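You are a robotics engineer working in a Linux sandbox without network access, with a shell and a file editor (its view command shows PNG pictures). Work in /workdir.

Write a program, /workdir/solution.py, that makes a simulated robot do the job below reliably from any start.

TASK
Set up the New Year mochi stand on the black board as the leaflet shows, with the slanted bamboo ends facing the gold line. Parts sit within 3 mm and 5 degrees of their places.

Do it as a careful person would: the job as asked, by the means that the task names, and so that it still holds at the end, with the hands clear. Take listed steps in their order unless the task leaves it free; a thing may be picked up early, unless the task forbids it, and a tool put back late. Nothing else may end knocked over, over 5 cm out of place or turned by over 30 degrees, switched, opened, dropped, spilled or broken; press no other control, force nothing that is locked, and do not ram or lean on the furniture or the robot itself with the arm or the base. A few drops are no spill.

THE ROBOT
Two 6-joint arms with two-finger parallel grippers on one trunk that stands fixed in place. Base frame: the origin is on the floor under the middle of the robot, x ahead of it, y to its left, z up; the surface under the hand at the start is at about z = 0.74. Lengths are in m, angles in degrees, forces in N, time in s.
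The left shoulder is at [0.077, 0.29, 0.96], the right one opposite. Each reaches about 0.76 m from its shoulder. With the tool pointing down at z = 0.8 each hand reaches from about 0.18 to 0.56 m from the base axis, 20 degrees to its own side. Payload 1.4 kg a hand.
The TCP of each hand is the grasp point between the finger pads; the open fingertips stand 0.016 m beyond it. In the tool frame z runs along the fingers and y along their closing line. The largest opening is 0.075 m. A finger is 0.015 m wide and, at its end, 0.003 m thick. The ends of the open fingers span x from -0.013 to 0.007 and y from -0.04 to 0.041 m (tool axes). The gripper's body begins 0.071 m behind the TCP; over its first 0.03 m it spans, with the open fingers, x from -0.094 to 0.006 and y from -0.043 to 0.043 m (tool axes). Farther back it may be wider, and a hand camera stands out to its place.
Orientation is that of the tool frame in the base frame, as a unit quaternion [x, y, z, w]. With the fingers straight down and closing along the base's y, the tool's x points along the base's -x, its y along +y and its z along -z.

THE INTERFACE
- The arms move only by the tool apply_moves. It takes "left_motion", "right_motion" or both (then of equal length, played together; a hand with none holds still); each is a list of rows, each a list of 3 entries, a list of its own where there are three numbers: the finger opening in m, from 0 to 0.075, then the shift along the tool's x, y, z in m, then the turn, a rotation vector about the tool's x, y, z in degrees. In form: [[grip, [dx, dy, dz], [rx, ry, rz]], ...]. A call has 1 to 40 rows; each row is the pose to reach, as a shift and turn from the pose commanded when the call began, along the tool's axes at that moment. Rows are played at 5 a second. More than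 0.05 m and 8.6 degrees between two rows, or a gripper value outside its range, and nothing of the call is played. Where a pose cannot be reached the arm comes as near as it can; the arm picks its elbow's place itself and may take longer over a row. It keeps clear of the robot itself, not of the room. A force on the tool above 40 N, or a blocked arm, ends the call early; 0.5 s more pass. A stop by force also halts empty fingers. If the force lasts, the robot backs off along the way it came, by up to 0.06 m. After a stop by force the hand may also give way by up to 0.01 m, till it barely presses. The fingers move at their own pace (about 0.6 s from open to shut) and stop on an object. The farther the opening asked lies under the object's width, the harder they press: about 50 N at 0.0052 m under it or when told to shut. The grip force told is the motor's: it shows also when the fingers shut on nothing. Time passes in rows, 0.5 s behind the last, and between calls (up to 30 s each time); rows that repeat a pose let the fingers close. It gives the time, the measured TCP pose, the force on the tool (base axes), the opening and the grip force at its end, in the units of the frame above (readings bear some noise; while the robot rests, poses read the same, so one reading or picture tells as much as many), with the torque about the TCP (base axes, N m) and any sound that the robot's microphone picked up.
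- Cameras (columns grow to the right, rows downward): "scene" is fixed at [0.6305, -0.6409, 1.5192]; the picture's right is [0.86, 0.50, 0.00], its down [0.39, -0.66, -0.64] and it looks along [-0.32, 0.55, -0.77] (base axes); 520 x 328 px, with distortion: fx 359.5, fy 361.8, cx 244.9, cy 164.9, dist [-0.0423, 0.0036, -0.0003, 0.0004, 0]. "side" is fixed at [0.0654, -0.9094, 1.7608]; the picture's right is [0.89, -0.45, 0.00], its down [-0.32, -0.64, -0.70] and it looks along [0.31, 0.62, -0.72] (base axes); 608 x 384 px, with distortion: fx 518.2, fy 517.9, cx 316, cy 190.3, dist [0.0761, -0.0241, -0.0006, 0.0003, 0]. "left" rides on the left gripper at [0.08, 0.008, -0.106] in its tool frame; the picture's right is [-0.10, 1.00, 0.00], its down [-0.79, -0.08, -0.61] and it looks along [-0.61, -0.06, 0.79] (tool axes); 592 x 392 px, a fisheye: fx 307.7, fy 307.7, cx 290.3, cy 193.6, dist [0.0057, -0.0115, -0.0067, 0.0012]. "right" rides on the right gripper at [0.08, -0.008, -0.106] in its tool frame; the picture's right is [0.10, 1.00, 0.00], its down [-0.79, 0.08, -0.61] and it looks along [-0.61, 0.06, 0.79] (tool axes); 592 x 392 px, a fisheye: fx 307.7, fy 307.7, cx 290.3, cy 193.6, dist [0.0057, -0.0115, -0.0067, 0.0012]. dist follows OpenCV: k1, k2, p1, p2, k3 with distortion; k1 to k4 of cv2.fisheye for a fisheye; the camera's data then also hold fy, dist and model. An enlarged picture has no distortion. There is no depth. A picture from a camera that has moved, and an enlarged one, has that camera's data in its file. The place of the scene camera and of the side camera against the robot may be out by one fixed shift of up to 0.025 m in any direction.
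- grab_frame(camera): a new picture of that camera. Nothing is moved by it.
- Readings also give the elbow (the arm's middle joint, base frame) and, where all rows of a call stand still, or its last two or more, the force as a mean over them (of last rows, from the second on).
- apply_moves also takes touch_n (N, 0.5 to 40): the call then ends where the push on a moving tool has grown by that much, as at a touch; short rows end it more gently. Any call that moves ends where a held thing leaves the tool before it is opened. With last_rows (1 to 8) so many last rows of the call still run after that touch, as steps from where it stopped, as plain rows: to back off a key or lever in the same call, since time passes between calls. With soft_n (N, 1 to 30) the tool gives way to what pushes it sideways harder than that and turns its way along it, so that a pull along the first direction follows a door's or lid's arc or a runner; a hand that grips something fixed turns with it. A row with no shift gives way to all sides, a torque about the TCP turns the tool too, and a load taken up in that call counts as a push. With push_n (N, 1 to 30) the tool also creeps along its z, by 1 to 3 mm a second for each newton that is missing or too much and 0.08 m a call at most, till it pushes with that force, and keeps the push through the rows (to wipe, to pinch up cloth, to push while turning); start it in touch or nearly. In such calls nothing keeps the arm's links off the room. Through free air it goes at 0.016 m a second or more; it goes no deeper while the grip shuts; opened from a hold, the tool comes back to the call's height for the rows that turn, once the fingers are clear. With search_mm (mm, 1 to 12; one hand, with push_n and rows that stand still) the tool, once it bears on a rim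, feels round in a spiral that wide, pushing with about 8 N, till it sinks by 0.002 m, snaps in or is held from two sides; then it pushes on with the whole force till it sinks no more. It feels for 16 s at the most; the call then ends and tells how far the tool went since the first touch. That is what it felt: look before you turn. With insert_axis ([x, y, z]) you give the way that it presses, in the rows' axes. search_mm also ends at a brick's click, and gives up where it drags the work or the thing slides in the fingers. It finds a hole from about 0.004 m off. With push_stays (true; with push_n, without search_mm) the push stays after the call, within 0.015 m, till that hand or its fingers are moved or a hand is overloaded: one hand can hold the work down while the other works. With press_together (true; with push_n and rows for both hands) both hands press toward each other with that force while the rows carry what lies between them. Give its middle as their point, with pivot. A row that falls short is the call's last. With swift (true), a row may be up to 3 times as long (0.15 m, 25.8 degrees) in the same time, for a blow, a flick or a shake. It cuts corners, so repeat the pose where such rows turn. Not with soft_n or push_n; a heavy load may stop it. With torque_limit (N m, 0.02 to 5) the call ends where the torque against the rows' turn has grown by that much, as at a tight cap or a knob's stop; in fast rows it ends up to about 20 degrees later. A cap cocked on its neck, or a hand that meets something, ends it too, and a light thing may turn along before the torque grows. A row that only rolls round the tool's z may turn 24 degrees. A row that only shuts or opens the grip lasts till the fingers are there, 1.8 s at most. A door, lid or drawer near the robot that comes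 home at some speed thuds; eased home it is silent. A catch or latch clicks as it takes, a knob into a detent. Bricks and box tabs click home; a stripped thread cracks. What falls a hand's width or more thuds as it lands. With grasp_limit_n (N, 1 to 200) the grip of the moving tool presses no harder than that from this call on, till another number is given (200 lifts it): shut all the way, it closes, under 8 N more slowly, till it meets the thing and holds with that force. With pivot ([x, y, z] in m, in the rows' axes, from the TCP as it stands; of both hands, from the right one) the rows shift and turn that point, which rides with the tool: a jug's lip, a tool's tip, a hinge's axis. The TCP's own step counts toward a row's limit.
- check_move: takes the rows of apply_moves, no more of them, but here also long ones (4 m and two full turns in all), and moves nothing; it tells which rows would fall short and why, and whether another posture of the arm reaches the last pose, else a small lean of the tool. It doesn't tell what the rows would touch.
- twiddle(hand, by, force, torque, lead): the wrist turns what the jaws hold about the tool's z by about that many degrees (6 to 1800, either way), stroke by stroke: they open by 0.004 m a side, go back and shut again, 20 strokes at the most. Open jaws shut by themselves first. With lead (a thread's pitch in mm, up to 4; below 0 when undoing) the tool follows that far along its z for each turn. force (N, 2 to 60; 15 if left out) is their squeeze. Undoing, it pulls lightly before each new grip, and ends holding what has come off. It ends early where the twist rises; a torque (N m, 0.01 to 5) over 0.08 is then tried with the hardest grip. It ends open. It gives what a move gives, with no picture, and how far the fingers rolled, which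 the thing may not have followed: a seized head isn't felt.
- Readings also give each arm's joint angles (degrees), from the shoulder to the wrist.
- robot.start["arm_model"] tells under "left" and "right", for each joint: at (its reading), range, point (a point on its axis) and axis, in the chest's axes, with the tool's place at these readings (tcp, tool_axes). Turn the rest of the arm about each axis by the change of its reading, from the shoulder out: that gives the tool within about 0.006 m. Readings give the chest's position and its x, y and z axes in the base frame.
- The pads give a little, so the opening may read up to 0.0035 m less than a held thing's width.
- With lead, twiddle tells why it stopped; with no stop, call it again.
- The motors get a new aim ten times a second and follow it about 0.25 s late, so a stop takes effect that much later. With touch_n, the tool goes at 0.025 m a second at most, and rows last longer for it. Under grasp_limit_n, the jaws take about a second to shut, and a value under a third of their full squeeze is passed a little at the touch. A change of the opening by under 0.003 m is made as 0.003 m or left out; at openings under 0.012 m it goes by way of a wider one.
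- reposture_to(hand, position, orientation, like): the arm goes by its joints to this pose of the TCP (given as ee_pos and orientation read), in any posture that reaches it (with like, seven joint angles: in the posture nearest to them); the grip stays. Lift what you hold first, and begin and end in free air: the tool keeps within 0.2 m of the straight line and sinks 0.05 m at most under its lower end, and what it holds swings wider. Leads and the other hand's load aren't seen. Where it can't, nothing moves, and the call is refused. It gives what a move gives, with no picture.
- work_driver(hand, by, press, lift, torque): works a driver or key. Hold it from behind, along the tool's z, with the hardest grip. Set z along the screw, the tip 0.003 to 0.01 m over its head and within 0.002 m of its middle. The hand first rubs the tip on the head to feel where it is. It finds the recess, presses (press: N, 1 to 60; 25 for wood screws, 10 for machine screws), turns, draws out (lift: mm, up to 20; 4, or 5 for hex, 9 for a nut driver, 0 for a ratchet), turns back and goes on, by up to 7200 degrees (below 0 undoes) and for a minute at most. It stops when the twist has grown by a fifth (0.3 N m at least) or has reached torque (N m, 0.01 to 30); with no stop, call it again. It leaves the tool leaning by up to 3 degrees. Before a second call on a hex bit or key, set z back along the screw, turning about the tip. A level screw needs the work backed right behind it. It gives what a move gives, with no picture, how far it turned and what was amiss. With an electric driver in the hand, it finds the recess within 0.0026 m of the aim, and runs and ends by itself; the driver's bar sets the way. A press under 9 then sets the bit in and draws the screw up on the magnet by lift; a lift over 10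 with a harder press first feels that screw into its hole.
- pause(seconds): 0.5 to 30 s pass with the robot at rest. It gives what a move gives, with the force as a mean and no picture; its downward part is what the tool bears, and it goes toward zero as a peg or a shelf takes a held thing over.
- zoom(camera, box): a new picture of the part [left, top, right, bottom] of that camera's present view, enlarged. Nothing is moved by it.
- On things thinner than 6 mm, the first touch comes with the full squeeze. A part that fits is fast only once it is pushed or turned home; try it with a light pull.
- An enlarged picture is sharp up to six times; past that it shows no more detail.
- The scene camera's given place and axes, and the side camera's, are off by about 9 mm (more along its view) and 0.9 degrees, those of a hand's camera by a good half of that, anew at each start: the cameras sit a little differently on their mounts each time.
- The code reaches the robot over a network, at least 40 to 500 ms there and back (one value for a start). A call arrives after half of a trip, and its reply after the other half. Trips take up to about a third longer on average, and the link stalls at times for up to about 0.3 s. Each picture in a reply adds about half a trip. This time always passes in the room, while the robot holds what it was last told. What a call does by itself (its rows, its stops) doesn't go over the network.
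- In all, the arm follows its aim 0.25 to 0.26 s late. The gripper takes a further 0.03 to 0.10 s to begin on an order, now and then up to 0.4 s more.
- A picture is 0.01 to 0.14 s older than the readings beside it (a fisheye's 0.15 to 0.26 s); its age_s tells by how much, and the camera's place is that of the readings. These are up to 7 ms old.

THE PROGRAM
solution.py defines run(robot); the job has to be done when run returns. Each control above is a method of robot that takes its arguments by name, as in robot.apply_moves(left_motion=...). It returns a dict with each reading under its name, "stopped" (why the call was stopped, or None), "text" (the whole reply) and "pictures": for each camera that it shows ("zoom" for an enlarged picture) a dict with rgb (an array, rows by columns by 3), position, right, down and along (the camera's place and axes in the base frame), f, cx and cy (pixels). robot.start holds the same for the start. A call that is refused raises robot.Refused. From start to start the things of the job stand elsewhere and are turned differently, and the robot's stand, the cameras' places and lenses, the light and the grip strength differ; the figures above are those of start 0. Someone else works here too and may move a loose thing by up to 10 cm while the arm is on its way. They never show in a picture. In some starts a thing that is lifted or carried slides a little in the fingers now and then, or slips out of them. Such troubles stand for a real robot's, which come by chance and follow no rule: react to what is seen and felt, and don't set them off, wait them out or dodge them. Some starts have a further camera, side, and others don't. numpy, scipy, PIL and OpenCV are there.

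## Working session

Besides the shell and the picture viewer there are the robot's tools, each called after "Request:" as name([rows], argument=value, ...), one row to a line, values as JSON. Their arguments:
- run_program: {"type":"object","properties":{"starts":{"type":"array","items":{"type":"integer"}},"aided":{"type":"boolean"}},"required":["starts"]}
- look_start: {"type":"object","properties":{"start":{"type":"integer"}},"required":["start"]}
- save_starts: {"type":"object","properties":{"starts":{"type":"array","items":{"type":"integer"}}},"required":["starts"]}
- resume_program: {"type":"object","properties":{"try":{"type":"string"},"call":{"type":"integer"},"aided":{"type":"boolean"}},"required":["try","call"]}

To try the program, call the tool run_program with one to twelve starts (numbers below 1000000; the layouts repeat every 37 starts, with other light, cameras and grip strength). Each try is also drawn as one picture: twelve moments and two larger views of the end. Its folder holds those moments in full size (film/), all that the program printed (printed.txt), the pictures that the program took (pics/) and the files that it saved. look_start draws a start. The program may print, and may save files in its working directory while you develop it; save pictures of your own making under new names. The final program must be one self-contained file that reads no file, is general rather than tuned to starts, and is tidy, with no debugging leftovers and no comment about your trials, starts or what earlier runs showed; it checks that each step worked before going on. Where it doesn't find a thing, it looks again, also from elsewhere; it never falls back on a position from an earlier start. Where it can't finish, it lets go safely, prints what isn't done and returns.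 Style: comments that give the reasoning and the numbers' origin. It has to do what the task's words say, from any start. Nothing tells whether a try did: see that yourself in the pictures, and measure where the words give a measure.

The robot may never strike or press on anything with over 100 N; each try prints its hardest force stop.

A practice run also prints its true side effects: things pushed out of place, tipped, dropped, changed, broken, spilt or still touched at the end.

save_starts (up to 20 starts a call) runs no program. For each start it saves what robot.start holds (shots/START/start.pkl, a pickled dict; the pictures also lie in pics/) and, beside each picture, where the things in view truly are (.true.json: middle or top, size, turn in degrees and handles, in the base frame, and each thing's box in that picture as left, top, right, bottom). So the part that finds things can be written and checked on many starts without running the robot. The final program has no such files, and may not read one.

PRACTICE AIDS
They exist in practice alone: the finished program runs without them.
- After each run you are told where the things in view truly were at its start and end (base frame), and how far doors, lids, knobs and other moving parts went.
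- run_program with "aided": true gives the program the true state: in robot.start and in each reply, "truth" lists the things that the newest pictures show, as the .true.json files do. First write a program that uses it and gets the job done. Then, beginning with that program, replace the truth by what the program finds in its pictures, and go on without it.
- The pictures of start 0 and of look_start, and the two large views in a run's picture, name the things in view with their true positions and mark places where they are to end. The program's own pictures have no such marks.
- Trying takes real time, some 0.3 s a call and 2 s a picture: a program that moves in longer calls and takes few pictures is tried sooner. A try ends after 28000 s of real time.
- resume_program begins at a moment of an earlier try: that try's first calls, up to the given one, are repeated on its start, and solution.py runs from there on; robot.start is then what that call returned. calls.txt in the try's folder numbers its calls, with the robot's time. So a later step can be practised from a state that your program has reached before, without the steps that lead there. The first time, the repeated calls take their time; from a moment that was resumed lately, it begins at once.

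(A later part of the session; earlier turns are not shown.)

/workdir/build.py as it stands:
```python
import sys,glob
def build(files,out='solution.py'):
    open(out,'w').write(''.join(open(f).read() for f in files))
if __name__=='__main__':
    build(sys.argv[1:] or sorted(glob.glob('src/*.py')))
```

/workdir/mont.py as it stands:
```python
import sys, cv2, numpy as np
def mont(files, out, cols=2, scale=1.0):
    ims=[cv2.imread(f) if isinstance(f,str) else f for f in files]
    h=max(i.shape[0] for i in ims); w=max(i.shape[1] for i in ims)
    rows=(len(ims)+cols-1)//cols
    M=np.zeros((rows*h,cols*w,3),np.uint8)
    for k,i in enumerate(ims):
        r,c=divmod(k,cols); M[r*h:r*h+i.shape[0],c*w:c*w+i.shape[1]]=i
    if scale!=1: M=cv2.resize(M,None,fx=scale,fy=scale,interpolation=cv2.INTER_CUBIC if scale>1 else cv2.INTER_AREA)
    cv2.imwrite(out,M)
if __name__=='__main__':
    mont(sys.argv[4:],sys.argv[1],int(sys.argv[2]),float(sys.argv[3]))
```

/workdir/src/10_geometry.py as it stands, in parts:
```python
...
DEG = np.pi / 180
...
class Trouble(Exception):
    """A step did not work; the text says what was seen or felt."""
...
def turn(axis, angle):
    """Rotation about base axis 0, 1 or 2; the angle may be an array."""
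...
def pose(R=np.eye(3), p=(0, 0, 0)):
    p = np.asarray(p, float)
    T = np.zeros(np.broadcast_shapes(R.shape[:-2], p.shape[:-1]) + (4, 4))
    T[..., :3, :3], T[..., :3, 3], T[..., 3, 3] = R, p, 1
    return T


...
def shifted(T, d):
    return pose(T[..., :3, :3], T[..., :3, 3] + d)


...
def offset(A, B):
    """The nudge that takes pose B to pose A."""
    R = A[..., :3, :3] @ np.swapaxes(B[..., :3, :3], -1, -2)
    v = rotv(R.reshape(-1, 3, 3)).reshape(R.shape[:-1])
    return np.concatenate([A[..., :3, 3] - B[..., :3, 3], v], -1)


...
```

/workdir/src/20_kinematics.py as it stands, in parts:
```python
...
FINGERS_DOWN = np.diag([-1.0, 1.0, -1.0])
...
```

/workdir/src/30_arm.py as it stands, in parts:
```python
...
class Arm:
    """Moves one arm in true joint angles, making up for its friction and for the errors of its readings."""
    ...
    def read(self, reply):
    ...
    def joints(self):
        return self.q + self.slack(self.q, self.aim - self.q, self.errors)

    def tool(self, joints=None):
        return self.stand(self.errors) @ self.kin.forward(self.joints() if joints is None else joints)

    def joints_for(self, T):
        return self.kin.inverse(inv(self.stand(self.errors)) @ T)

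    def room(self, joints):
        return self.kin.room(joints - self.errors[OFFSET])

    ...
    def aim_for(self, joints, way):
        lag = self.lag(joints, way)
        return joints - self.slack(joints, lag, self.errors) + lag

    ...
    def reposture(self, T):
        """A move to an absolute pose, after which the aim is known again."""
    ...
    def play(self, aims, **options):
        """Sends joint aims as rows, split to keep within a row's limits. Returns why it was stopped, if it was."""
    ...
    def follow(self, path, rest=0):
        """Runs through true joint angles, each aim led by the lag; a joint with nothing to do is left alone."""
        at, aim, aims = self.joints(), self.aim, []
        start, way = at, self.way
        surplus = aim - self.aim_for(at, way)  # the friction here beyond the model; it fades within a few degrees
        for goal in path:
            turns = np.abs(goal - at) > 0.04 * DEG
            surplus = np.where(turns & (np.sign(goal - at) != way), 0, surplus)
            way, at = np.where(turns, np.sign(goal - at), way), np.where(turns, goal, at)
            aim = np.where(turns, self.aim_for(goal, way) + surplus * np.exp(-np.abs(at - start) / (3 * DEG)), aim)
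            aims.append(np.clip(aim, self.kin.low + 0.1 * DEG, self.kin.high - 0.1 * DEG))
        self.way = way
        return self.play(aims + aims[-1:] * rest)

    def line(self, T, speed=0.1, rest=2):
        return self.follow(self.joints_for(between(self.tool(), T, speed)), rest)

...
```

Request:
run_program(starts=[0,2,9], aided=true)

```text
start 0: the program crashed; ended at 382 s after 212 calls; force stops 1, the hardest at 55 N; side effects: none; picture: runs/007_start0/film.png
truly, at the start (base frame, m): wooden pedestal middle [0.487, 0.238, 0.764], turned 9.0 degrees; offering dish middle [0.378, 0.134, 0.753], turned -95.0 degrees; large round mochi middle [0.344, -0.281, 0.751], turned -64.0 degrees; small round mochi middle [0.45, -0.319, 0.749], turned 103.0 degrees; little orange middle [0.328, -0.056, 0.752], turned 90.0 degrees; paper fan middle [0.547, -0.341, 0.827], turned -122.0 degrees; bamboo posy middle [0.321, 0.301, 0.791], turned -132.0 degrees; bamboo posy middle [0.347, -0.435, 0.791], turned -126.0 degrees; lacquer board middle [0.458, -0.095, 0.756], turned -90.0 degrees
truly, at the end (base frame, m): wooden pedestal middle [0.487, 0.238, 0.764], turned 9.0 degrees; offering dish middle [0.386, 0.131, 0.753], turned -102.0 degrees; large round mochi middle [0.351, -0.303, 0.751], turned -66.0 degrees; small round mochi middle [0.45, -0.319, 0.749], turned 103.0 degrees; little orange middle [0.328, -0.056, 0.752], turned 90.0 degrees; paper fan middle [0.495, -0.38, 0.784], turned -148.0 degrees; bamboo posy middle [0.321, 0.301, 0.791], turned -132.0 degrees; bamboo posy middle [0.347, -0.435, 0.791], turned -126.0 degrees; lacquer board middle [0.458, -0.095, 0.756], turned -90.0 degrees; thumb nut middle [0.352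, 0.535, 0.749], turned 90.0 degrees; stone holder middle [0.562, -0.341, 0.757], turned -143.0 degrees; wooden pusher middle [0.442, 0.515, 0.768], turned 90.0 degrees; mochi stand leaflet middle [0.727, -0.188, 0.873], turned -87.0 degrees; thumb nut middle [0.352, 0.615, 0.749], turned 90.0 degrees; wooden pusher middle [0.442, 0.6, 0.768], turned 90.0 degrees
l (167.5 -303.4 150.6|73.1) (170.3 -302.2 158.0|73.0) (170.4 -302.1 158.2|73.0) (170.5 -302.0 158.2|73.0) (170.6 -302.1 158.2|73.0) (170.6 -302.1 158.2|73.0)
l (172.2 -300.7 142.6|73.1) (175.0 -299.4 149.8|73.0) (175.2 -299.3 150.0|73.0) (175.2 -299.3 150.0|73.1) (175.2 -299.3 150.0|73.1) (175.2 -299.3 150.0|73.1)
l (168.7 -304.6 134.4|73.1) (171.5 -303.4 141.6|73.0) (171.6 -303.3 141.7|73.0) (171.6 -303.2 141.7|73.1) (171.6 -303.3 141.7|73.0) (171.6 -303.3 141.7|73.0)
l (167.6 -304.5 126.2|73.1) (170.2 -303.2 133.3|73.0) (170.5 -303.2 133.4|73.0) (170.5 -303.2 133.4|73.0) (170.5 -303.2 133.4|73.0) (170.6 -303.2 133.4|73.0)
l (168.6 -302.5 118.1|73.2) (171.2 -301.1 125.1|73.0) (171.3 -301.1 125.3|73.1) (171.3 -301.0 125.3|73.1) (171.3 -301.0 125.3|73.1) (171.3 -301.0 125.3|73.1)
Traceback (most recent call last):
  File "solution.py", line 438, in run
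    a.nudge(G,np.zeros(3),tol)
    ~~~~~~~^^^^^^^^^^^^^^^^^^^
  File "solution.py", line 354, in nudge
    return self.follow([at + best], rest=3)
           ~~~~~~~~~~~^^^^^^^^^^^^^^^^^^^^^
  File "solution.py", line 335, in follow
    return self.play(aims + aims[-1:] * rest)
           ~~~~~~~~~^^^^^^^^^^^^^^^^^^^^^^^^^
  File "solution.py", line 315, in play
    reply = self.robot.apply_moves(**{self.side + "_motion": motion}, **options)
Refused: row 1 steps farther than a row can; nothing moved

start 2: the program ran to its end; ended at 552 s after 200 calls; force stops 0; side effects: none; picture: runs/007_start2/film.png
truly, at the start (base frame, m): wooden pedestal middle [0.414, 0.216, 0.764], turned 93.0 degrees; offering dish middle [0.543, 0.242, 0.753], turned 86.0 degrees; large round mochi middle [0.354, -0.107, 0.751], turned -61.0 degrees; small round mochi middle [0.388, -0.354, 0.749], turned 46.0 degrees; little orange middle [0.363, 0.053, 0.752], turned -117.0 degrees; paper fan middle [0.526, -0.325, 0.827], turned -96.0 degrees; bamboo posy middle [0.5, 0.365, 0.791], turned 110.0 degrees; bamboo posy middle [0.467, -0.446, 0.791], turned 104.0 degrees; stone holder middle [0.528, -0.325, 0.757], turned -96.0 degrees; teacup lid middle [0.37, -0.69, 0.755], turned 90.0 degrees; lacquer board middle [0.508, -0.045, 0.756], turned -90.0 degrees; thumb nut middle [0.402, 0.585, 0.749], turned 90.0 degrees; wooden pusher middle [0.492, 0.565, 0.768], turned 90.0 degrees; blue teacup middle [0.34, -0.8, 0.773], turned 90.0 degrees
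truly, at the end (base frame, m): wooden pedestal middle [0.414, 0.216, 0.764], turned 93.0 degrees; offering dish middle [0.543, 0.242, 0.753], turned 86.0 degrees; large round mochi middle [0.354, -0.107, 0.751], turned -61.0 degrees; small round mochi middle [0.388, -0.354, 0.749], turned 46.0 degrees; little orange middle [0.363, 0.053, 0.752], turned -117.0 degrees; paper fan middle [0.526, -0.325, 0.827], turned -96.0 degrees; bamboo posy middle [0.5, 0.365, 0.791], turned 110.0 degrees; bamboo posy middle [0.467, -0.446, 0.791], turned 104.0 degrees; teacup lid middle [0.37, -0.69, 0.755], turned 90.0 degrees; thumb nut middle [0.402, 0.585, 0.749], turned 90.0 degrees; thumb nut middle [0.402, 0.665, 0.749], turned 90.0 degrees; blue teacup middle [0.34, -0.8, 0.773], turned 90.0 degrees; wooden pusher middle [0.492, 0.565, 0.768], turned 90.0 degrees; wooden pusher middle [0.492, 0.65, 0.768], turned 90.0 degrees; wooden saucer middle [0.47, -0.78, 0.748], turned 90.0 degrees; stone holder middle [0.528, -0.325, 0.757], turned -96.0 degrees
l (-10.3 10.8 -3.3|2.7) (-11.4 11.3 -3.7|2.9) (-11.7 11.5 -2.2|2.8) (-11.9 11.4 -2.1|2.8) (-12.1 11.3 -2.1|2.8) (-13.1 12.8 -3.4|3.1)
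l (-3.8 2.4 5.5|0.6) (-8.4 8.3 -35.0|4.8) (3.0 -2.9 14.5|1.1) (0.6 0.3 -3.3|1.0) (0.4 0.1 -2.7|0.9) (0.5 0.0 0.4|0.8)
l (-0.1 -1.3 5.5|0.5) (0.1 -0.8 3.9|0.6) (0.4 0.3 -5.9|0.8) (1.7 -0.3 3.4|0.3) (0.3 0.4 0.8|0.9)
l (1.5 0.2 1.8|0.5) (-1.5 0.7 -1.2|0.4) (0.1 -0.5 0.5|0.5)
l (0.2 -1.2 3.7|0.6) (0.7 0.4 -0.3|0.2) (-0.1 0.5 -0.7|0.6) (-0.1 0.5 -0.8|0.8) (0.2 0.4 -0.9|1.0) (0.5 0.3 -1.0|1.3)
r (-1.0 0.1 0.6|0.1) (-0.4 -1.2 3.2|0.8) (-1.1 -0.9 3.7|0.3) (-1.1 -0.9 2.8|0.2) (1.8 1.9 -2.4|0.4) (1.0 0.8 -2.5|0.6)
r (-0.1 -0.4 1.7|0.3) (-0.1 -0.1 3.1|0.5) (0.4 0.3 2.8|0.5) (0.6 0.2 2.1|0.3) (0.6 -0.2 -4.0|0.7) (-0.1 -0.6 -1.3|0.7)
r (-0.5 0.7 1.7|0.3) (-0.2 0.2 3.6|0.8) (-0.2 0.6 4.0|0.5) (-0.1 0.1 1.4|0.5)
r (0.0 -0.5 -2.5|0.2) (0.0 -0.5 -1.8|0.5) (0.0 -0.2 -1.8|0.9) (0.3 -0.7 -1.9|0.7) (0.5 -0.5 -2.0|1.2) (-0.2 -0.4 -2.6|0.5)
r (1.0 -1.8 -0.1|0.5) (-0.5 0.4 1.3|0.6) (-0.9 0.8 1.9|0.6) (0.6 -0.6 2.0|0.4) (0.9 0.3 4.1|0.9) (0.5 0.5 4.5|0.8)

start 9: the program crashed; ended at 59 s after 21 calls; force stops 0; side effects: none; picture: runs/007_start9/film.png
truly, at the start (base frame, m): wooden pedestal middle [0.343, 0.33, 0.764], turned 171.0 degrees; offering dish middle [0.512, 0.289, 0.753], turned 136.0 degrees; large round mochi middle [0.324, 0.047, 0.751], turned 98.0 degrees; small round mochi middle [0.41, -0.329, 0.749], turned 54.0 degrees; little orange middle [0.447, -0.408, 0.752], turned -58.0 degrees; paper fan middle [0.529, -0.24, 0.827], turned -101.0 degrees; bamboo posy middle [0.319, 0.129, 0.791], turned -75.0 degrees; bamboo posy middle [0.306, -0.426, 0.791], turned 50.0 degrees; teacup lid middle [0.32, -0.69, 0.755], turned 90.0 degrees; lacquer board middle [0.458, -0.045, 0.756], turned -90.0 degrees; blue teacup middle [0.29, -0.8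, 0.773], turned 90.0 degrees; stone holder middle [0.531, -0.24, 0.757], turned -101.0 degrees; wooden saucer middle [0.42, -0.78, 0.748], turned 90.0 degrees
truly, at the end (base frame, m): wooden pedestal middle [0.343, 0.33, 0.764], turned 171.0 degrees; offering dish middle [0.512, 0.289, 0.753], turned 136.0 degrees; large round mochi middle [0.324, 0.047, 0.751], turned 98.0 degrees; small round mochi middle [0.41, -0.329, 0.749], turned 54.0 degrees; little orange middle [0.447, -0.408, 0.752], turned -58.0 degrees; paper fan middle [0.529, -0.24, 0.827], turned -101.0 degrees; bamboo posy middle [0.319, 0.129, 0.791], turned -75.0 degrees; bamboo posy middle [0.306, -0.426, 0.791], turned 50.0 degrees; teacup lid middle [0.32, -0.69, 0.755], turned 90.0 degrees; blue teacup middle [0.29, -0.8, 0.773], turned 90.0 degrees; lacquer board middle [0.458, -0.045, 0.756], turned -90.0 degrees; wooden saucer middle [0.42, -0.78, 0.748], turned 90.0 degrees; thumb nut middle [0.352, 0.585, 0.749], turned 90.0 degrees; wooden pusher middle [0.442, 0.565, 0.768], turned 90.0 degrees
Traceback (most recent call last):
  File "solution.py", line 420, in run
    st=jgo(a,q,4)
  File "solution.py", line 390, in jgo
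    return a.follow(np.linspace(a.joints(),q,n+1)[1:],rest)
           ~~~~~~~~^^^^^^^^^^^^^^^^^^^^^^^^^^^^^^^^^^^^^^^^
  File "solution.py", line 335, in follow
    return self.play(aims + aims[-1:] * rest)
           ~~~~~~~~~^^^^^^^^^^^^^^^^^^^^^^^^^
  File "solution.py", line 315, in play
    reply = self.robot.apply_moves(**{self.side + "_motion": motion}, **options)
Refused: row 1 steps farther than a row can; nothing moved
```

```bash
cd /workdir; head -c 1500 runs/007_start0/printed.txt; echo; head -c 600 runs/007_start2/printed.txt; echo; cut -c1-230 runs/007_start0/calls.txt | awk 'NR<=20 || /stop|short|block/' | head -70; tail -5 runs/007_start9/calls.txt | cut -c1-300
```

```text
l (167.5 -303.4 150.6|73.1) (170.3 -302.2 158.0|73.0) (170.4 -302.1 158.2|73.0) (170.5 -302.0 158.2|73.0) (170.6 -302.1 158.2|73.0) (170.6 -302.1 158.2|73.0)
l (172.2 -300.7 142.6|73.1) (175.0 -299.4 149.8|73.0) (175.2 -299.3 150.0|73.0) (175.2 -299.3 150.0|73.1) (175.2 -299.3 150.0|73.1) (175.2 -299.3 150.0|73.1)
l (168.7 -304.6 134.4|73.1) (171.5 -303.4 141.6|73.0) (171.6 -303.3 141.7|73.0) (171.6 -303.2 141.7|73.1) (171.6 -303.3 141.7|73.0) (171.6 -303.3 141.7|73.0)
l (167.6 -304.5 126.2|73.1) (170.2 -303.2 133.3|73.0) (170.5 -303.2 133.4|73.0) (170.5 -303.2 133.4|73.0) (170.5 -303.2 133.4|73.0) (170.6 -303.2 133.4|73.0)
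l (168.6 -302.5 118.1|73.2) (171.2 -301.1 125.1|73.0) (171.3 -301.1 125.3|73.1) (171.3 -301.0 125.3|73.1) (171.3 -301.0 125.3|73.1) (171.3 -301.0 125.3|73.1)
Traceback (most recent call last):
  File "solution.py", line 438, in run
    a.nudge(G,np.zeros(3),tol)
    ~~~~~~~^^^^^^^^^^^^^^^^^^^
  File "solution.py", line 354, in nudge
    return self.follow([at + best], rest=3)
           ~~~~~~~~~~~^^^^^^^^^^^^^^^^^^^^^
  File "solution.py", line 335, in follow
    return self.play(aims + aims[-1:] * rest)
           ~~~~~~~~~^^^^^^^^^^^^^^^^^^^^^^^^^
  File "solution.py", line 315, in play
    reply = self.robot.apply_moves(**{self.side + "_mo
l (-10.3 10.8 -3.3|2.7) (-11.4 11.3 -3.7|2.9) (-11.7 11.5 -2.2|2.8) (-11.9 11.4 -2.1|2.8) (-12.1 11.3 -2.1|2.8) (-13.1 12.8 -3.4|3.1)
l (-3.8 2.4 5.5|0.6) (-8.4 8.3 -35.0|4.8) (3.0 -2.9 14.5|1.1) (0.6 0.3 -3.3|1.0) (0.4 0.1 -2.7|0.9) (0.5 0.0 0.4|0.8)
l (-0.1 -1.3 5.5|0.5) (0.1 -0.8 3.9|0.6) (0.4 0.3 -5.9|0.8) (1.7 -0.3 3.4|0.3) (0.3 0.4 0.8|0.9)
l (1.5 0.2 1.8|0.5) (-1.5 0.7 -1.2|0.4) (0.1 -0.5 0.5|0.5)
l (0.2 -1.2 3.7|0.6) (0.7 0.4 -0.3|0.2) (-0.1 0.5 -0.7|0.6) (-0.1 0.5 -0.8|0.8) (0.2 0.4 -0.9|1.0) (0.5 0.3 -1.0|1.3)
r (-1.0 0.1 0.6|0.1) (-0.4 -1.2 3.2|0.8) (-1.1 -0.9 3.7|0.3) (-1.1 -0.9 2.
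1 1.7 s reposture_to
2 3.6 s reposture_to
3 10.9 s apply_moves
4 11.0 s zoom
5 19.7 s apply_moves
6 21.2 s apply_moves
7 21.4 s zoom
8 30.1 s apply_moves
9 30.8 s apply_moves
10 30.9 s zoom
11 39.6 s apply_moves
12 42.5 s apply_moves
13 42.6 s zoom
14 50.3 s apply_moves
15 50.4 s zoom
16 57.9 s apply_moves
17 58.0 s zoom
18 66.7 s apply_moves
19 68.7 s apply_moves
20 68.7 s zoom
16 53.4 s zoom
17 57.9 s apply_moves
18 57.9 s zoom
19 58.8 s apply_moves
20 58.8 s zoom
```

View /workdir/runs/007_start0/film.png

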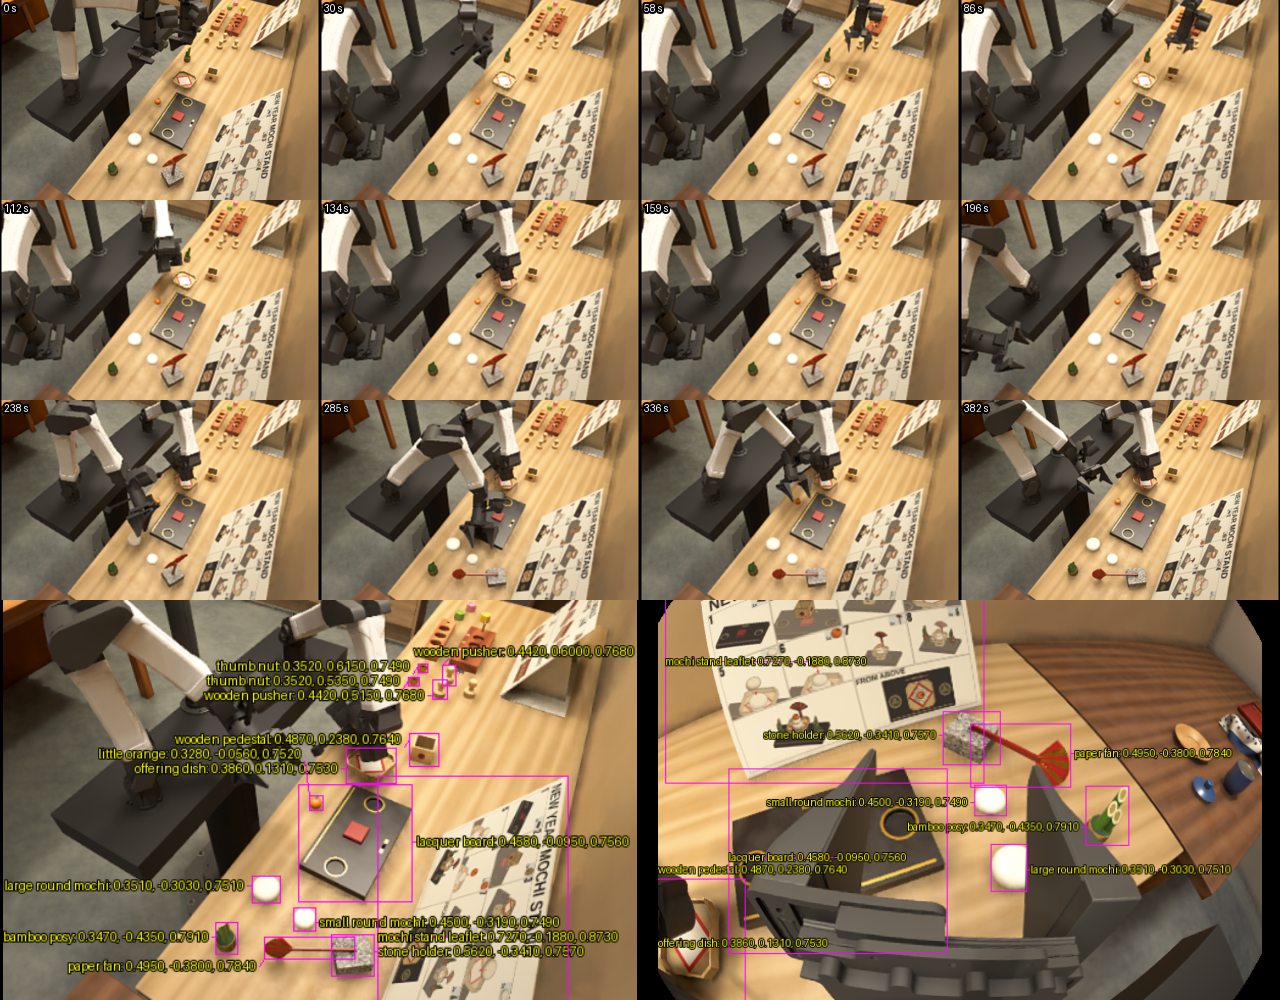

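```bash
cd /workdir; python3 - <<'E'
s=open('src/30_arm.py').read()
s=s.replace('''        at, aim, aims = self.joints(), self.aim, []
''','''        if self.room(np.asarray(path)).min() < -3 * DEG:
            raise Trouble("the way leads out of the arm's reach")
        at, aim, aims = self.joints(), self.aim, []
''')
open('src/30_arm.py','w').write(s)
E
cat > exp/log.py <<'E'

import pickle
class Logged:
    def __init__(s,robot): s.r=robot; s.start=robot.start; s.Refused=robot.Refused; s.f=open('log.txt','w'); s.n=0
    def __getattr__(s,name):
        def call(**kw):
            s.n+=1
            r=getattr(s.r,name)(**kw); s.last=r
            s.f.write(f'--- {s.n} {name} '+' '.join(f'{k}={len(v)} rows, last {np.round(np.r_[v[-1][0],v[-1][1],v[-1][2]],4).tolist()}' if k.endswith('motion') else f'{k}={v}' for k,v in kw.items())+'\n'+r['text']+'\n'); s.f.flush()
            return r
        return call
E
cat > exp/e5.py <<'E'

def jgo(a,q,rest=3):
    n=int(np.abs(q-a.joints()).max()/(4*DEG))+2
    return a.follow(np.linspace(a.joints(),q,n+1)[1:],rest)
def run(robot):
    robot=Logged(robot)
    A={s:Arm(robot,s) for s in('left','right')}
    park={s:pose(turn(2,-a.kin.sign*50*DEG)@FINGERS_DOWN,[0.22,-0.52*a.kin.sign,0.99]) for s,a in A.items()}
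    for s in A: A[s].reposture(park[s])
    a=A['left']; rng=np.random.default_rng(0); L=[]
    def note(tag,G): L.append(dict(tag=tag,q=a.q.copy(),aim=a.aim.copy(),way=a.way.copy(),e=offset(G,a.tool())))
    for P,tilt in(([0.47,0.1,0.90],20),([0.38,0.2,0.90],5)):
        T=pose(turn(2,-20*DEG)@turn(1,-tilt*DEG)@FINGERS_DOWN,P); jgo(a,a.joints_for(shifted(T,[0,0,.05])))
        for rep in range(5):
            for name,share in(('fast',[.5,1]),('mid',np.linspace(.2,1,5)),('slow',np.linspace(1/15,1,15)),('ease',[.3,.55,.75,.88,.95,.98,1]),('steps',None),('degauss',None)):
                G=shifted(T,np.r_[0,0,rng.uniform(-.005,.005)]); H=shifted(G,[0,0,.03])
                a.line(H,rest=0); note('up',H)
                if name=='steps':
                    for k in(.01,.005,0): a.follow(a.joints_for(shifted(G,[0,0,k]))[None],1); note('step',shifted(G,[0,0,k]))
                elif name=='degauss':
                    a.line(G,rest=0); g=a.joints_for(G)
                    a.play([a.aim_for(g,(-1)**(k+1)*f) for k,f in enumerate(np.linspace(1.5,0.6,10)) for _ in(0,1)]+[a.aim_for(g,0)]*2); a.way=np.zeros(6); note(name,G)
                else:
                    a.follow(a.joints_for(shifted(G,np.outer(1-np.array(share),[0,0,.03]))),2); note(name,G)
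    pickle.dump(L,open('lag.pkl','wb'))
    # what happens when a row falls short
    T=pose(turn(1,-10*DEG)@FINGERS_DOWN,[0.36,0.3,0.98]); jgo(a,a.joints_for(T))
    def rows(d): return [[0.075,(T[:3,:3].T@np.array(d)*k/8).tolist(),[0,0,0]] for k in range(1,9)]
    for d in([0,0,0.2],[0,0,0],[0,0,-0.1]):
        r=robot.apply_moves(left_motion=rows(d)); print(r['stopped'],r['left_ee_pos'],[k for k in r if 'short' in k])
    a.read(r); a.reposture(T)
    for d in([-0.25,-0.2,0],[0,0,0],[0.1,0.08,0]):
        r=robot.apply_moves(left_motion=rows(d)); print(r['stopped'],r['left_ee_pos'],[k for k in r if 'short' in k])
E
python3 build.py src/10_geometry.py src/20_kinematics.py src/30_arm.py exp/log.py exp/e5.py
```

```text
(no output)
```

Request:
run_program(starts=[0,2,9], aided=true)

```text
start 0: the program ran to its end; ended at 297 s after 162 calls; force stops 0; side effects: none; picture: runs/008_start0/film.png
truly, at the start (base frame, m): wooden pedestal middle [0.487, 0.238, 0.764], turned 9.0 degrees; offering dish middle [0.378, 0.134, 0.753], turned -95.0 degrees; large round mochi middle [0.344, -0.281, 0.751], turned -64.0 degrees; small round mochi middle [0.45, -0.319, 0.749], turned 103.0 degrees; little orange middle [0.328, -0.056, 0.752], turned 90.0 degrees; paper fan middle [0.547, -0.341, 0.827], turned -122.0 degrees; bamboo posy middle [0.321, 0.301, 0.791], turned -132.0 degrees; bamboo posy middle [0.347, -0.435, 0.791], turned -126.0 degrees; lacquer board middle [0.458, -0.095, 0.756], turned -90.0 degrees
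truly, at the end (base frame, m): wooden pedestal middle [0.487, 0.238, 0.764], turned 9.0 degrees; offering dish middle [0.378, 0.134, 0.753], turned -95.0 degrees; large round mochi middle [0.344, -0.281, 0.751], turned -64.0 degrees; small round mochi middle [0.45, -0.319, 0.749], turned 103.0 degrees; little orange middle [0.328, -0.056, 0.752], turned 90.0 degrees; paper fan middle [0.547, -0.341, 0.827], turned -122.0 degrees; bamboo posy middle [0.321, 0.301, 0.791], turned -132.0 degrees; bamboo posy middle [0.347, -0.435, 0.791], turned -126.0 degrees; teacup lid middle [0.32, -0.74, 0.755], turned 90.0 degrees; lacquer board middle [0.458, -0.095, 0.756], turned -90.0 degrees; wooden saucer middle [0.42, -0.83, 0.748], turned 90.0 degrees; stone holder middle [0.548, -0.342, 0.757], turned -122.0 degrees; thumb nut middle [0.352, 0.535, 0.749], turned 90.0 degrees
None [0.3594, 0.3005, 1.074] []
None [0.3569, 0.3007, 1.0736] []
None [0.3571, 0.3011, 0.97] []
None [0.1084, 0.1009, 0.9767] []
None [0.1085, 0.1004, 0.9771] []
None [0.2098, 0.1817, 0.9804] []

start 2: the program ran to its end; ended at 319 s after 162 calls; force stops 0; side effects: none; picture: runs/008_start2/film.png
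truly, at the start (base frame, m): wooden pedestal middle [0.414, 0.216, 0.764], turned 93.0 degrees; offering dish middle [0.543, 0.242, 0.753], turned 86.0 degrees; large round mochi middle [0.354, -0.107, 0.751], turned -61.0 degrees; small round mochi middle [0.388, -0.354, 0.749], turned 46.0 degrees; little orange middle [0.363, 0.053, 0.752], turned -117.0 degrees; paper fan middle [0.526, -0.325, 0.827], turned -96.0 degrees; bamboo posy middle [0.5, 0.365, 0.791], turned 110.0 degrees; bamboo posy middle [0.467, -0.446, 0.791], turned 104.0 degrees; stone holder middle [0.528, -0.325, 0.757], turned -96.0 degrees; teacup lid middle [0.37, -0.69, 0.755], turned 90.0 degrees; lacquer board middle [0.508, -0.045, 0.756], turned -90.0 degrees; thumb nut middle [0.402, 0.585, 0.749], turned 90.0 degrees; wooden pusher middle [0.492, 0.565, 0.768], turned 90.0 degrees; blue teacup middle [0.34, -0.8, 0.773], turned 90.0 degrees
truly, at the end (base frame, m): wooden pedestal middle [0.414, 0.216, 0.764], turned 93.0 degrees; offering dish middle [0.543, 0.242, 0.753], turned 86.0 degrees; large round mochi middle [0.354, -0.107, 0.751], turned -61.0 degrees; small round mochi middle [0.388, -0.354, 0.749], turned 46.0 degrees; little orange middle [0.363, 0.053, 0.752], turned -117.0 degrees; paper fan middle [0.526, -0.325, 0.827], turned -96.0 degrees; bamboo posy middle [0.5, 0.365, 0.791], turned 110.0 degrees; bamboo posy middle [0.467, -0.446, 0.791], turned 104.0 degrees; teacup lid middle [0.37, -0.69, 0.755], turned 90.0 degrees; blue teacup middle [0.34, -0.8, 0.773], turned 90.0 degrees; wooden saucer middle [0.47, -0.78, 0.748], turned 90.0 degrees; stone holder middle [0.528, -0.325, 0.757], turned -96.0 degrees; lacquer board middle [0.508, -0.045,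 0.756], turned -90.0 degrees
None [0.3627, 0.3004, 1.0739] []
None [0.3595, 0.3008, 1.0736] []
None [0.3572, 0.3007, 0.971] []
None [0.1096, 0.1015, 0.9767] []
None [0.1099, 0.1004, 0.9771] []
None [0.2094, 0.1827, 0.9795] []

start 9: the program ran to its end; ended at 294 s after 162 calls; force stops 0; side effects: none; picture: runs/008_start9/film.png
truly, at the start (base frame, m): wooden pedestal middle [0.343, 0.33, 0.764], turned 171.0 degrees; offering dish middle [0.512, 0.289, 0.753], turned 136.0 degrees; large round mochi middle [0.324, 0.047, 0.751], turned 98.0 degrees; small round mochi middle [0.41, -0.329, 0.749], turned 54.0 degrees; little orange middle [0.447, -0.408, 0.752], turned -58.0 degrees; paper fan middle [0.529, -0.24, 0.827], turned -101.0 degrees; bamboo posy middle [0.319, 0.129, 0.791], turned -75.0 degrees; bamboo posy middle [0.306, -0.426, 0.791], turned 50.0 degrees; teacup lid middle [0.32, -0.69, 0.755], turned 90.0 degrees; lacquer board middle [0.458, -0.045, 0.756], turned -90.0 degrees; blue teacup middle [0.29, -0.8, 0.773], turned 90.0 degrees; stone holder middle [0.531, -0.24, 0.757], turned -101.0 degrees; wooden saucer middle [0.42, -0.78, 0.748], turned 90.0 degrees
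truly, at the end (base frame, m): wooden pedestal middle [0.343, 0.33, 0.764], turned 171.0 degrees; offering dish middle [0.512, 0.289, 0.753], turned 136.0 degrees; large round mochi middle [0.324, 0.047, 0.751], turned 98.0 degrees; small round mochi middle [0.41, -0.329, 0.749], turned 54.0 degrees; little orange middle [0.447, -0.408, 0.752], turned -58.0 degrees; paper fan middle [0.529, -0.24, 0.827], turned -101.0 degrees; bamboo posy middle [0.319, 0.129, 0.791], turned -75.0 degrees; bamboo posy middle [0.306, -0.426, 0.791], turned 50.0 degrees; teacup lid middle [0.32, -0.69, 0.755], turned 90.0 degrees; blue teacup middle [0.29, -0.8, 0.773], turned 90.0 degrees; lacquer board middle [0.458, -0.045, 0.756], turned -90.0 degrees; wooden saucer middle [0.42, -0.78, 0.748], turned 90.0 degrees
None [0.3617, 0.3014, 1.0739] []
None [0.3587, 0.3016, 1.0736] []
None [0.3581, 0.3016, 0.9713] []
None [0.1119, 0.0998, 0.9754] []
None [0.1124, 0.0986, 0.976] []
None [0.2102, 0.1812, 0.9796] []
```

```bash
cd /workdir; grep -A4 -E '^--- (156|157|158|160) ' runs/008_start0/log.txt | cut -c1-600; tail -22 runs/008_start0/log.txt | cut -c1-200; python3 - <<'E'
import pickle,numpy as np
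np.set_printoptions(precision=2,suppress=True,linewidth=200,formatter={'float':lambda x:f'{x:6.2f}'})
for st in(0,2,9):
    L=pickle.load(open(f'runs/008_start{st}/lag.pkl','rb')); h=len(L)//2
    for part in(L[:h],L[h:]):
        print(st,np.degrees(part[1]['q']),part[1]['way'])
        for tag in('up','fast','mid','slow','ease','step','degauss'):
            G=[l for l in part if l['tag']==tag]
            lag=np.degrees([l['aim']-l['q'] for l in G]); e=np.array([l['e'][:3] for l in G])*1000
            print(f'  {tag:8}lag',lag.mean(0)[1:4],'sd',lag.std(0,ddof=1)[1:4],' e',e.mean(0),'sd',e.std(0,ddof=1))
E
```

```text
--- 156 apply_moves left_motion=8 rows, last [0.075, -0.0347, 0.0, -0.197, 0.0, 0.0, 0.0]
time_s: 284.8
left_ee_pos: [0.3594, 0.3005, 1.074]
left_orientation: [-0.004, 0.994, 0.001, 0.109]
left_contact_force: [-3.5, 0.0, -3.3]
--
--- 157 apply_moves left_motion=8 rows, last [0.075, 0.0, 0.0, 0.0, 0.0, 0.0, 0.0]
time_s: 287.0
left_ee_pos: [0.3569, 0.3007, 1.0736]
left_orientation: [-0.004, 0.995, 0.001, 0.103]
left_contact_force: [-3.6, -0.5, -3.5]
--
--- 158 apply_moves left_motion=8 rows, last [0.075, 0.0174, 0.0, 0.0985, 0.0, 0.0, 0.0]
time_s: 289.2
left_ee_pos: [0.3571, 0.3011, 0.97]
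left_orientation: [-0.004, 0.997, 0.001, 0.078]
left_contact_force: [3.3, -0.5, 1.4]
--
--- 160 apply_moves left_motion=8 rows, last [0.075, 0.2462, -0.2, -0.0434, 0.0, 0.0, 0.0]
time_s: 292.4
left_ee_pos: [0.1084, 0.1009, 0.9767]
left_orientation: [0.026, 0.997, -0.004, 0.075]
left_contact_force: [-0.1, 1.2, -2.8]
chest axes: [[1.0, 0.0, 0.0], [0.0, 1.0, 0.0], [0.0, 0.0, 1.0]]
--- 162 apply_moves left_motion=8 rows, last [0.075, -0.0985, 0.08, 0.0174, 0.0, 0.0, 0.0]
time_s: 296.7
left_ee_pos: [0.2098, 0.1817, 0.9804]
left_orientation: [-0.011, 0.996, 0.009, 0.086]
left_contact_force: [-1.2, -0.1, -0.2]
left_moment: [0.05, 0.03, 0.04]
left_gripper_width: 0.075
left_grasp_force: 0.1
left_joint angles: [36.2, -17.1, 0.0, 117.9, 71.8, 96.7, 37.0]
left_elbow: [0.0142, 0.3339, 1.2121]
right_ee_pos: [0.2207, -0.521, 0.9907]
right_orientation: [0.423, 0.906, -0.009, -0.002]
right_contact_force: [0.2, 0.2, 0.0]
right_moment: [0.0, 0.01, -0.01]
right_gripper_width: 0.075
right_grasp_force: 0.0
right_joint angles: [-52.9, 9.6, 0.0, 91.7, 78.4, 91.0, -2.8]
right_elbow: [0.0991, -0.3509, 1.22]
left joints allow a turn about the tool's z of: [170.0, -80.0]
chest position: [0.0001, -0.0, 0.96]
chest axes: [[1.0, 0.0, 0.0], [0.0, 1.0, 0.0], [0.0, 0.0, 1.0]]
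0 [ 25.82  34.31  78.63  47.72  91.81   5.51] [ -1.00   1.00   1.00  -1.00   1.00  -1.00]
  up      lag [ -1.65  -1.00   1.25] sd [  0.29   0.51   0.62]  e [ -2.17   0.95  -0.51] sd [  1.31   0.91   1.40]
  fast    lag [  1.09   0.80  -0.99] sd [  0.10   0.10   0.25]  e [  0.65  -0.14   2.38] sd [  0.67   0.81   0.92]
  mid     lag [  1.44   0.59  -0.84] sd [  0.26   0.48   0.37]  e [  0.51  -0.64   0.60] sd [  0.44   0.92   0.83]
  slow    lag [  1.40   0.80  -1.03] sd [  0.12   0.23   0.25]  e [  0.71   0.18  -0.08] sd [  0.52   1.29   0.29]
  ease    lag [  1.47   0.54  -0.71] sd [  0.26   0.18   0.19]  e [  0.09  -0.77   0.48] sd [  0.27   0.36   1.68]
  step    lag [  0.94   0.69  -1.11] sd [  1.06   0.24   0.18]  e [  0.76  -0.25   0.46] sd [  1.13   1.10   1.90]
  degauss lag [ -0.23  -0.39  -0.07] sd [  0.16   0.39   0.26]  e [  1.11  -0.94   2.04] sd [  1.27   1.47   0.92]
0 [ 17.21  21.98  96.98  57.18  89.42  -2.71] [ -1.00   1.00   1.00  -1.00  -1.00  -1.00]
  up      lag [ -1.16  -1.11   1.15] sd [  0.51   0.34   0.48]  e [ -1.42   0.28  -0.17] sd [  1.16   0.69   0.77]
  fast    lag [  0.97   0.62  -0.93] sd [  0.18   0.31   0.32]  e [  0.90  -0.82   1.37] sd [  0.75   0.44   0.86]
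  mid     lag [  1.09   0.79  -0.97] sd [  0.16   0.17   0.12]  e [  0.36   0.09  -0.07] sd [  0.36   0.83   0.70]
  slow    lag [  1.22   0.70  -0.89] sd [  0.19   0.21   0.27]  e [  0.05  -0.91  -0.42] sd [  0.69   0.94   0.47]
  ease    lag [  1.20   0.68  -0.88] sd [  0.19   0.21   0.11]  e [  0.34  -0.16  -0.42] sd [  0.37   0.40   0.36]
  step    lag [  1.12   0.34  -0.91] sd [  0.17   0.53   0.28]  e [  0.94  -0.07   0.37] sd [  1.89   0.76   1.61]
  degauss lag [ -0.16  -0.37  -0.07] sd [  0.19   0.17   0.15]  e [  1.32  -0.20   0.99] sd [  0.29   1.22   0.62]
2 [ 25.72  34.45  78.02  48.12  91.81   6.00] [ -1.00   1.00   1.00  -1.00   1.00   1.00]
  up      lag [ -1.72  -1.08   1.30] sd [  0.24   0.42   0.56]  e [ -1.97   0.87   0.32] sd [  1.53   0.61   1.45]
  fast    lag [  1.15   0.88  -1.10] sd [  0.20   0.38   0.23]  e [  0.48  -0.39   1.49] sd [  1.63   0.53   1.23]
  mid     lag [  1.48   0.63  -0.79] sd [  0.20   0.31   0.32]  e [  0.26  -0.08   0.03] sd [  0.33   0.55   0.62]
  slow    lag [  1.39   0.96  -1.07] sd [  0.25   0.28   0.18]  e [  0.09   0.34  -0.79] sd [  0.64   0.49   0.99]
  ease    lag [  1.41   0.85  -1.02] sd [  0.20   0.41   0.31]  e [  0.25  -0.14  -0.35] sd [  0.64   0.54   1.34]
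  step    lag [ -0.16   0.93  -1.22] sd [  1.62   0.25   0.22]  e [  0.49  -0.01   0.45] sd [  0.92   0.57   1.98]
  degauss lag [ -0.23  -0.11  -0.05] sd [  0.20   0.37   0.16]  e [  0.07   0.29   0.62] sd [  1.26   0.69   1.92]
2 [ 17.57  21.86  96.90  57.12  89.19  -2.59] [  1.00   1.00   1.00  -1.00  -1.00   1.00]
  up      lag [ -1.25  -1.06   1.24] sd [  0.53   0.43   0.54]  e [ -1.99   0.40   0.17] sd [  1.16   0.76   0.74]
  fast    lag [  1.10   0.62  -1.01] sd [  0.24   0.33   0.19]  e [  1.20  -0.90   0.72] sd [  1.15   1.10   1.29]
  mid     lag [  1.10   0.90  -1.06] sd [  0.19   0.23   0.23]  e [  0.17   0.10  -0.54] sd [  0.66   0.85   0.31]
  slow    lag [  1.19   0.78  -0.82] sd [  0.04   0.19   0.22]  e [ -0.45  -0.11  -0.52] sd [  0.25   1.04   0.73]
  ease    lag [  1.20   0.82  -0.87] sd [  0.14   0.18   0.12]  e [ -0.46  -0.05  -0.97] sd [  0.64   0.48   0.48]
  step    lag [  0.84   0.65  -1.03] sd [  0.94   0.47   0.27]  e [  0.42  -0.19   0.09] sd [  1.72   0.62   1.40]
  degauss lag [ -0.14  -0.27   0.03] sd [  0.10   0.20   0.06]  e [  0.19  -0.38   0.52] sd [  1.19   1.22   1.06]
9 [ 26.33  33.73  79.69  46.68  92.12   5.88] [  1.00   1.00   1.00  -1.00   1.00  -1.00]
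  up      lag [ -1.41  -1.29   1.25] sd [  0.65   0.64   0.62]  e [ -1.12   0.20  -0.16] sd [  1.56   0.95   1.70]
  fast    lag [  1.21   0.77  -0.89] sd [  0.35   0.71   0.57]  e [  0.18  -0.10   1.36] sd [  0.85   0.51   0.72]
  mid     lag [  1.49   0.49  -0.65] sd [  0.21   0.56   0.49]  e [  0.34  -0.17   0.57] sd [  0.42   0.37   1.45]
  slow    lag [  1.55   0.64  -0.73] sd [  0.20   0.29   0.22]  e [  0.07   0.39  -0.63] sd [  0.57   0.78   0.36]
  ease    lag [  1.58   0.64  -0.69] sd [  0.18   0.32   0.20]  e [ -0.33   0.09  -0.91] sd [  0.66   0.50   0.74]
  step    lag [  0.16   0.62  -0.88] sd [  1.71   0.45   0.28]  e [  0.17  -0.15   0.54] sd [  1.47   0.81   1.92]
  degauss lag [ -0.12  -0.35  -0.17] sd [  0.37   0.52   0.13]  e [  1.73   0.00   1.06] sd [  2.00   1.80   3.04]
9 [ 17.39  21.20  97.64  56.82  89.31  -2.51] [  1.00   1.00   1.00  -1.00  -1.00   1.00]
  up      lag [ -1.17  -1.22   1.03] sd [  0.53   0.35   0.45]  e [ -0.38   0.15   0.23] sd [  1.17   0.95   1.08]
  fast    lag [  1.08   0.48  -0.71] sd [  0.36   0.40   0.32]  e [  0.75  -0.13   1.38] sd [  0.60   1.06   1.20]
  mid     lag [  1.41   0.56  -0.77] sd [  0.17   0.32   0.26]  e [  0.51   0.34  -0.93] sd [  0.56   0.32   0.66]
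  slow    lag [  1.25   0.60  -0.63] sd [  0.17   0.33   0.31]  e [ -0.30  -0.00  -0.08] sd [  0.57   0.56   0.50]
  ease    lag [  1.36   0.41  -0.46] sd [  0.06   0.19   0.12]  e [ -0.02   0.36  -0.09] sd [  0.50   0.59   0.68]
  step    lag [  1.02   0.45  -0.68] sd [  0.76   0.56   0.41]  e [  0.14   0.07   0.19] sd [  1.54   0.45   1.76]
  degauss lag [ -0.03  -0.24   0.01] sd [  0.23   0.46   0.28]  e [  0.22   0.35  -0.26] sd [  1.46   1.22   2.06]
```

```bash
cd /workdir; cat > tmp/show.py <<'E'
import pickle,sys,numpy as np,cv2
sys.path.insert(0,'.')
from mont import mont
S,am,tr=pickle.load(open(sys.argv[1],'rb'))
if len(sys.argv)==2:
    print([(i,s['tag'][:8],s['side'][0],int(s['pic']['f'])) for i,s in enumerate(S)])
else:
    mont([np.ascontiguousarray(S[int(i)]['pic']['rgb'][...,::-1]) for i in sys.argv[5:]],sys.argv[2],int(sys.argv[3]),float(sys.argv[4]))
E
python3 tmp/show.py runs/007_start2/shots.pkl; python3 tmp/show.py runs/007_start2/shots.pkl tmp/a.png 5 0.65 $(seq 0 19)
```

```text
[(0, 'little o', 'l', 1493), (1, 'little o', 'l', 1528), (2, 'little o', 'l', 1434), (3, 'little o', 'l', 1478), (4, 'little o', 'l', 1423), (5, 'wooden p', 'l', 1217), (6, 'wooden p', 'l', 1411), (7, 'wooden p', 'l', 1560), (8, 'wooden p', 'l', 1505), (9, 'wooden p', 'l', 1297), (10, 'offering', 'l', 794), (11, 'offering', 'l', 954), (12, 'offering', 'l', 882), (13, 'offering', 'l', 788), (14, 'offering', 'l', 1104), (15, 'bamboo p', 'l', 658), (16, 'bamboo p', 'l', 1055), (17, 'bamboo p', 'l', 1123), (18, 'bamboo p', 'l', 805), (19, 'bamboo p', 'l', 592), (20, 'fingers', 'l', 896), (21, 'fingers', 'l', 896), (22, 'fingers', 'l', 896), (23, 'fingers', 'l', 896), (24, 'bamboo p', 'r', 848), (25, 'bamboo p', 'r', 1132), (26, 'bamboo p', 'r', 1067), (27, 'bamboo p', 'r',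 1045), (28, 'bamboo p', 'r', 823), (29, 'small ro', 'r', 1497), (30, 'small ro', 'r', 1353), (31, 'small ro', 'r', 1435), (32, 'small ro', 'r', 1420), (33, 'small ro', 'r', 1549), (34, 'paper fa', 'r', 463), (35, 'paper fa', 'r', 726), (36, 'paper fa', 'r', 593), (37, 'paper fa', 'r', 431), (38, 'paper fa', 'r', 459), (39, 'large ro', 'r', 1389), (40, 'large ro', 'r', 1497), (41, 'large ro', 'r', 1411), (42, 'large ro', 'r', 1353), (43, 'large ro', 'r', 1571), (44, 'lacquer ', 'r', 307), (45, 'lacquer ', 'r', 956), (46, 'lacquer ', 'r', 307), (47, 'lacquer ', 'r', 956), (48, 'lacquer ', 'r', 307), (49, 'lacquer ', 'r', 956), (50, 'lacquer ', 'r', 307), (51, 'lacquer ', 'r', 941), (52, 'lacquer ', 'r', 307), (53, 'lacquer ', 'r', 956), (54, 'fingers', 'r', 896), (55, 'fingers', 'r', 896), (56, 'fingers', 'r', 896), (57, 'fingers', 'r', 896)]
```

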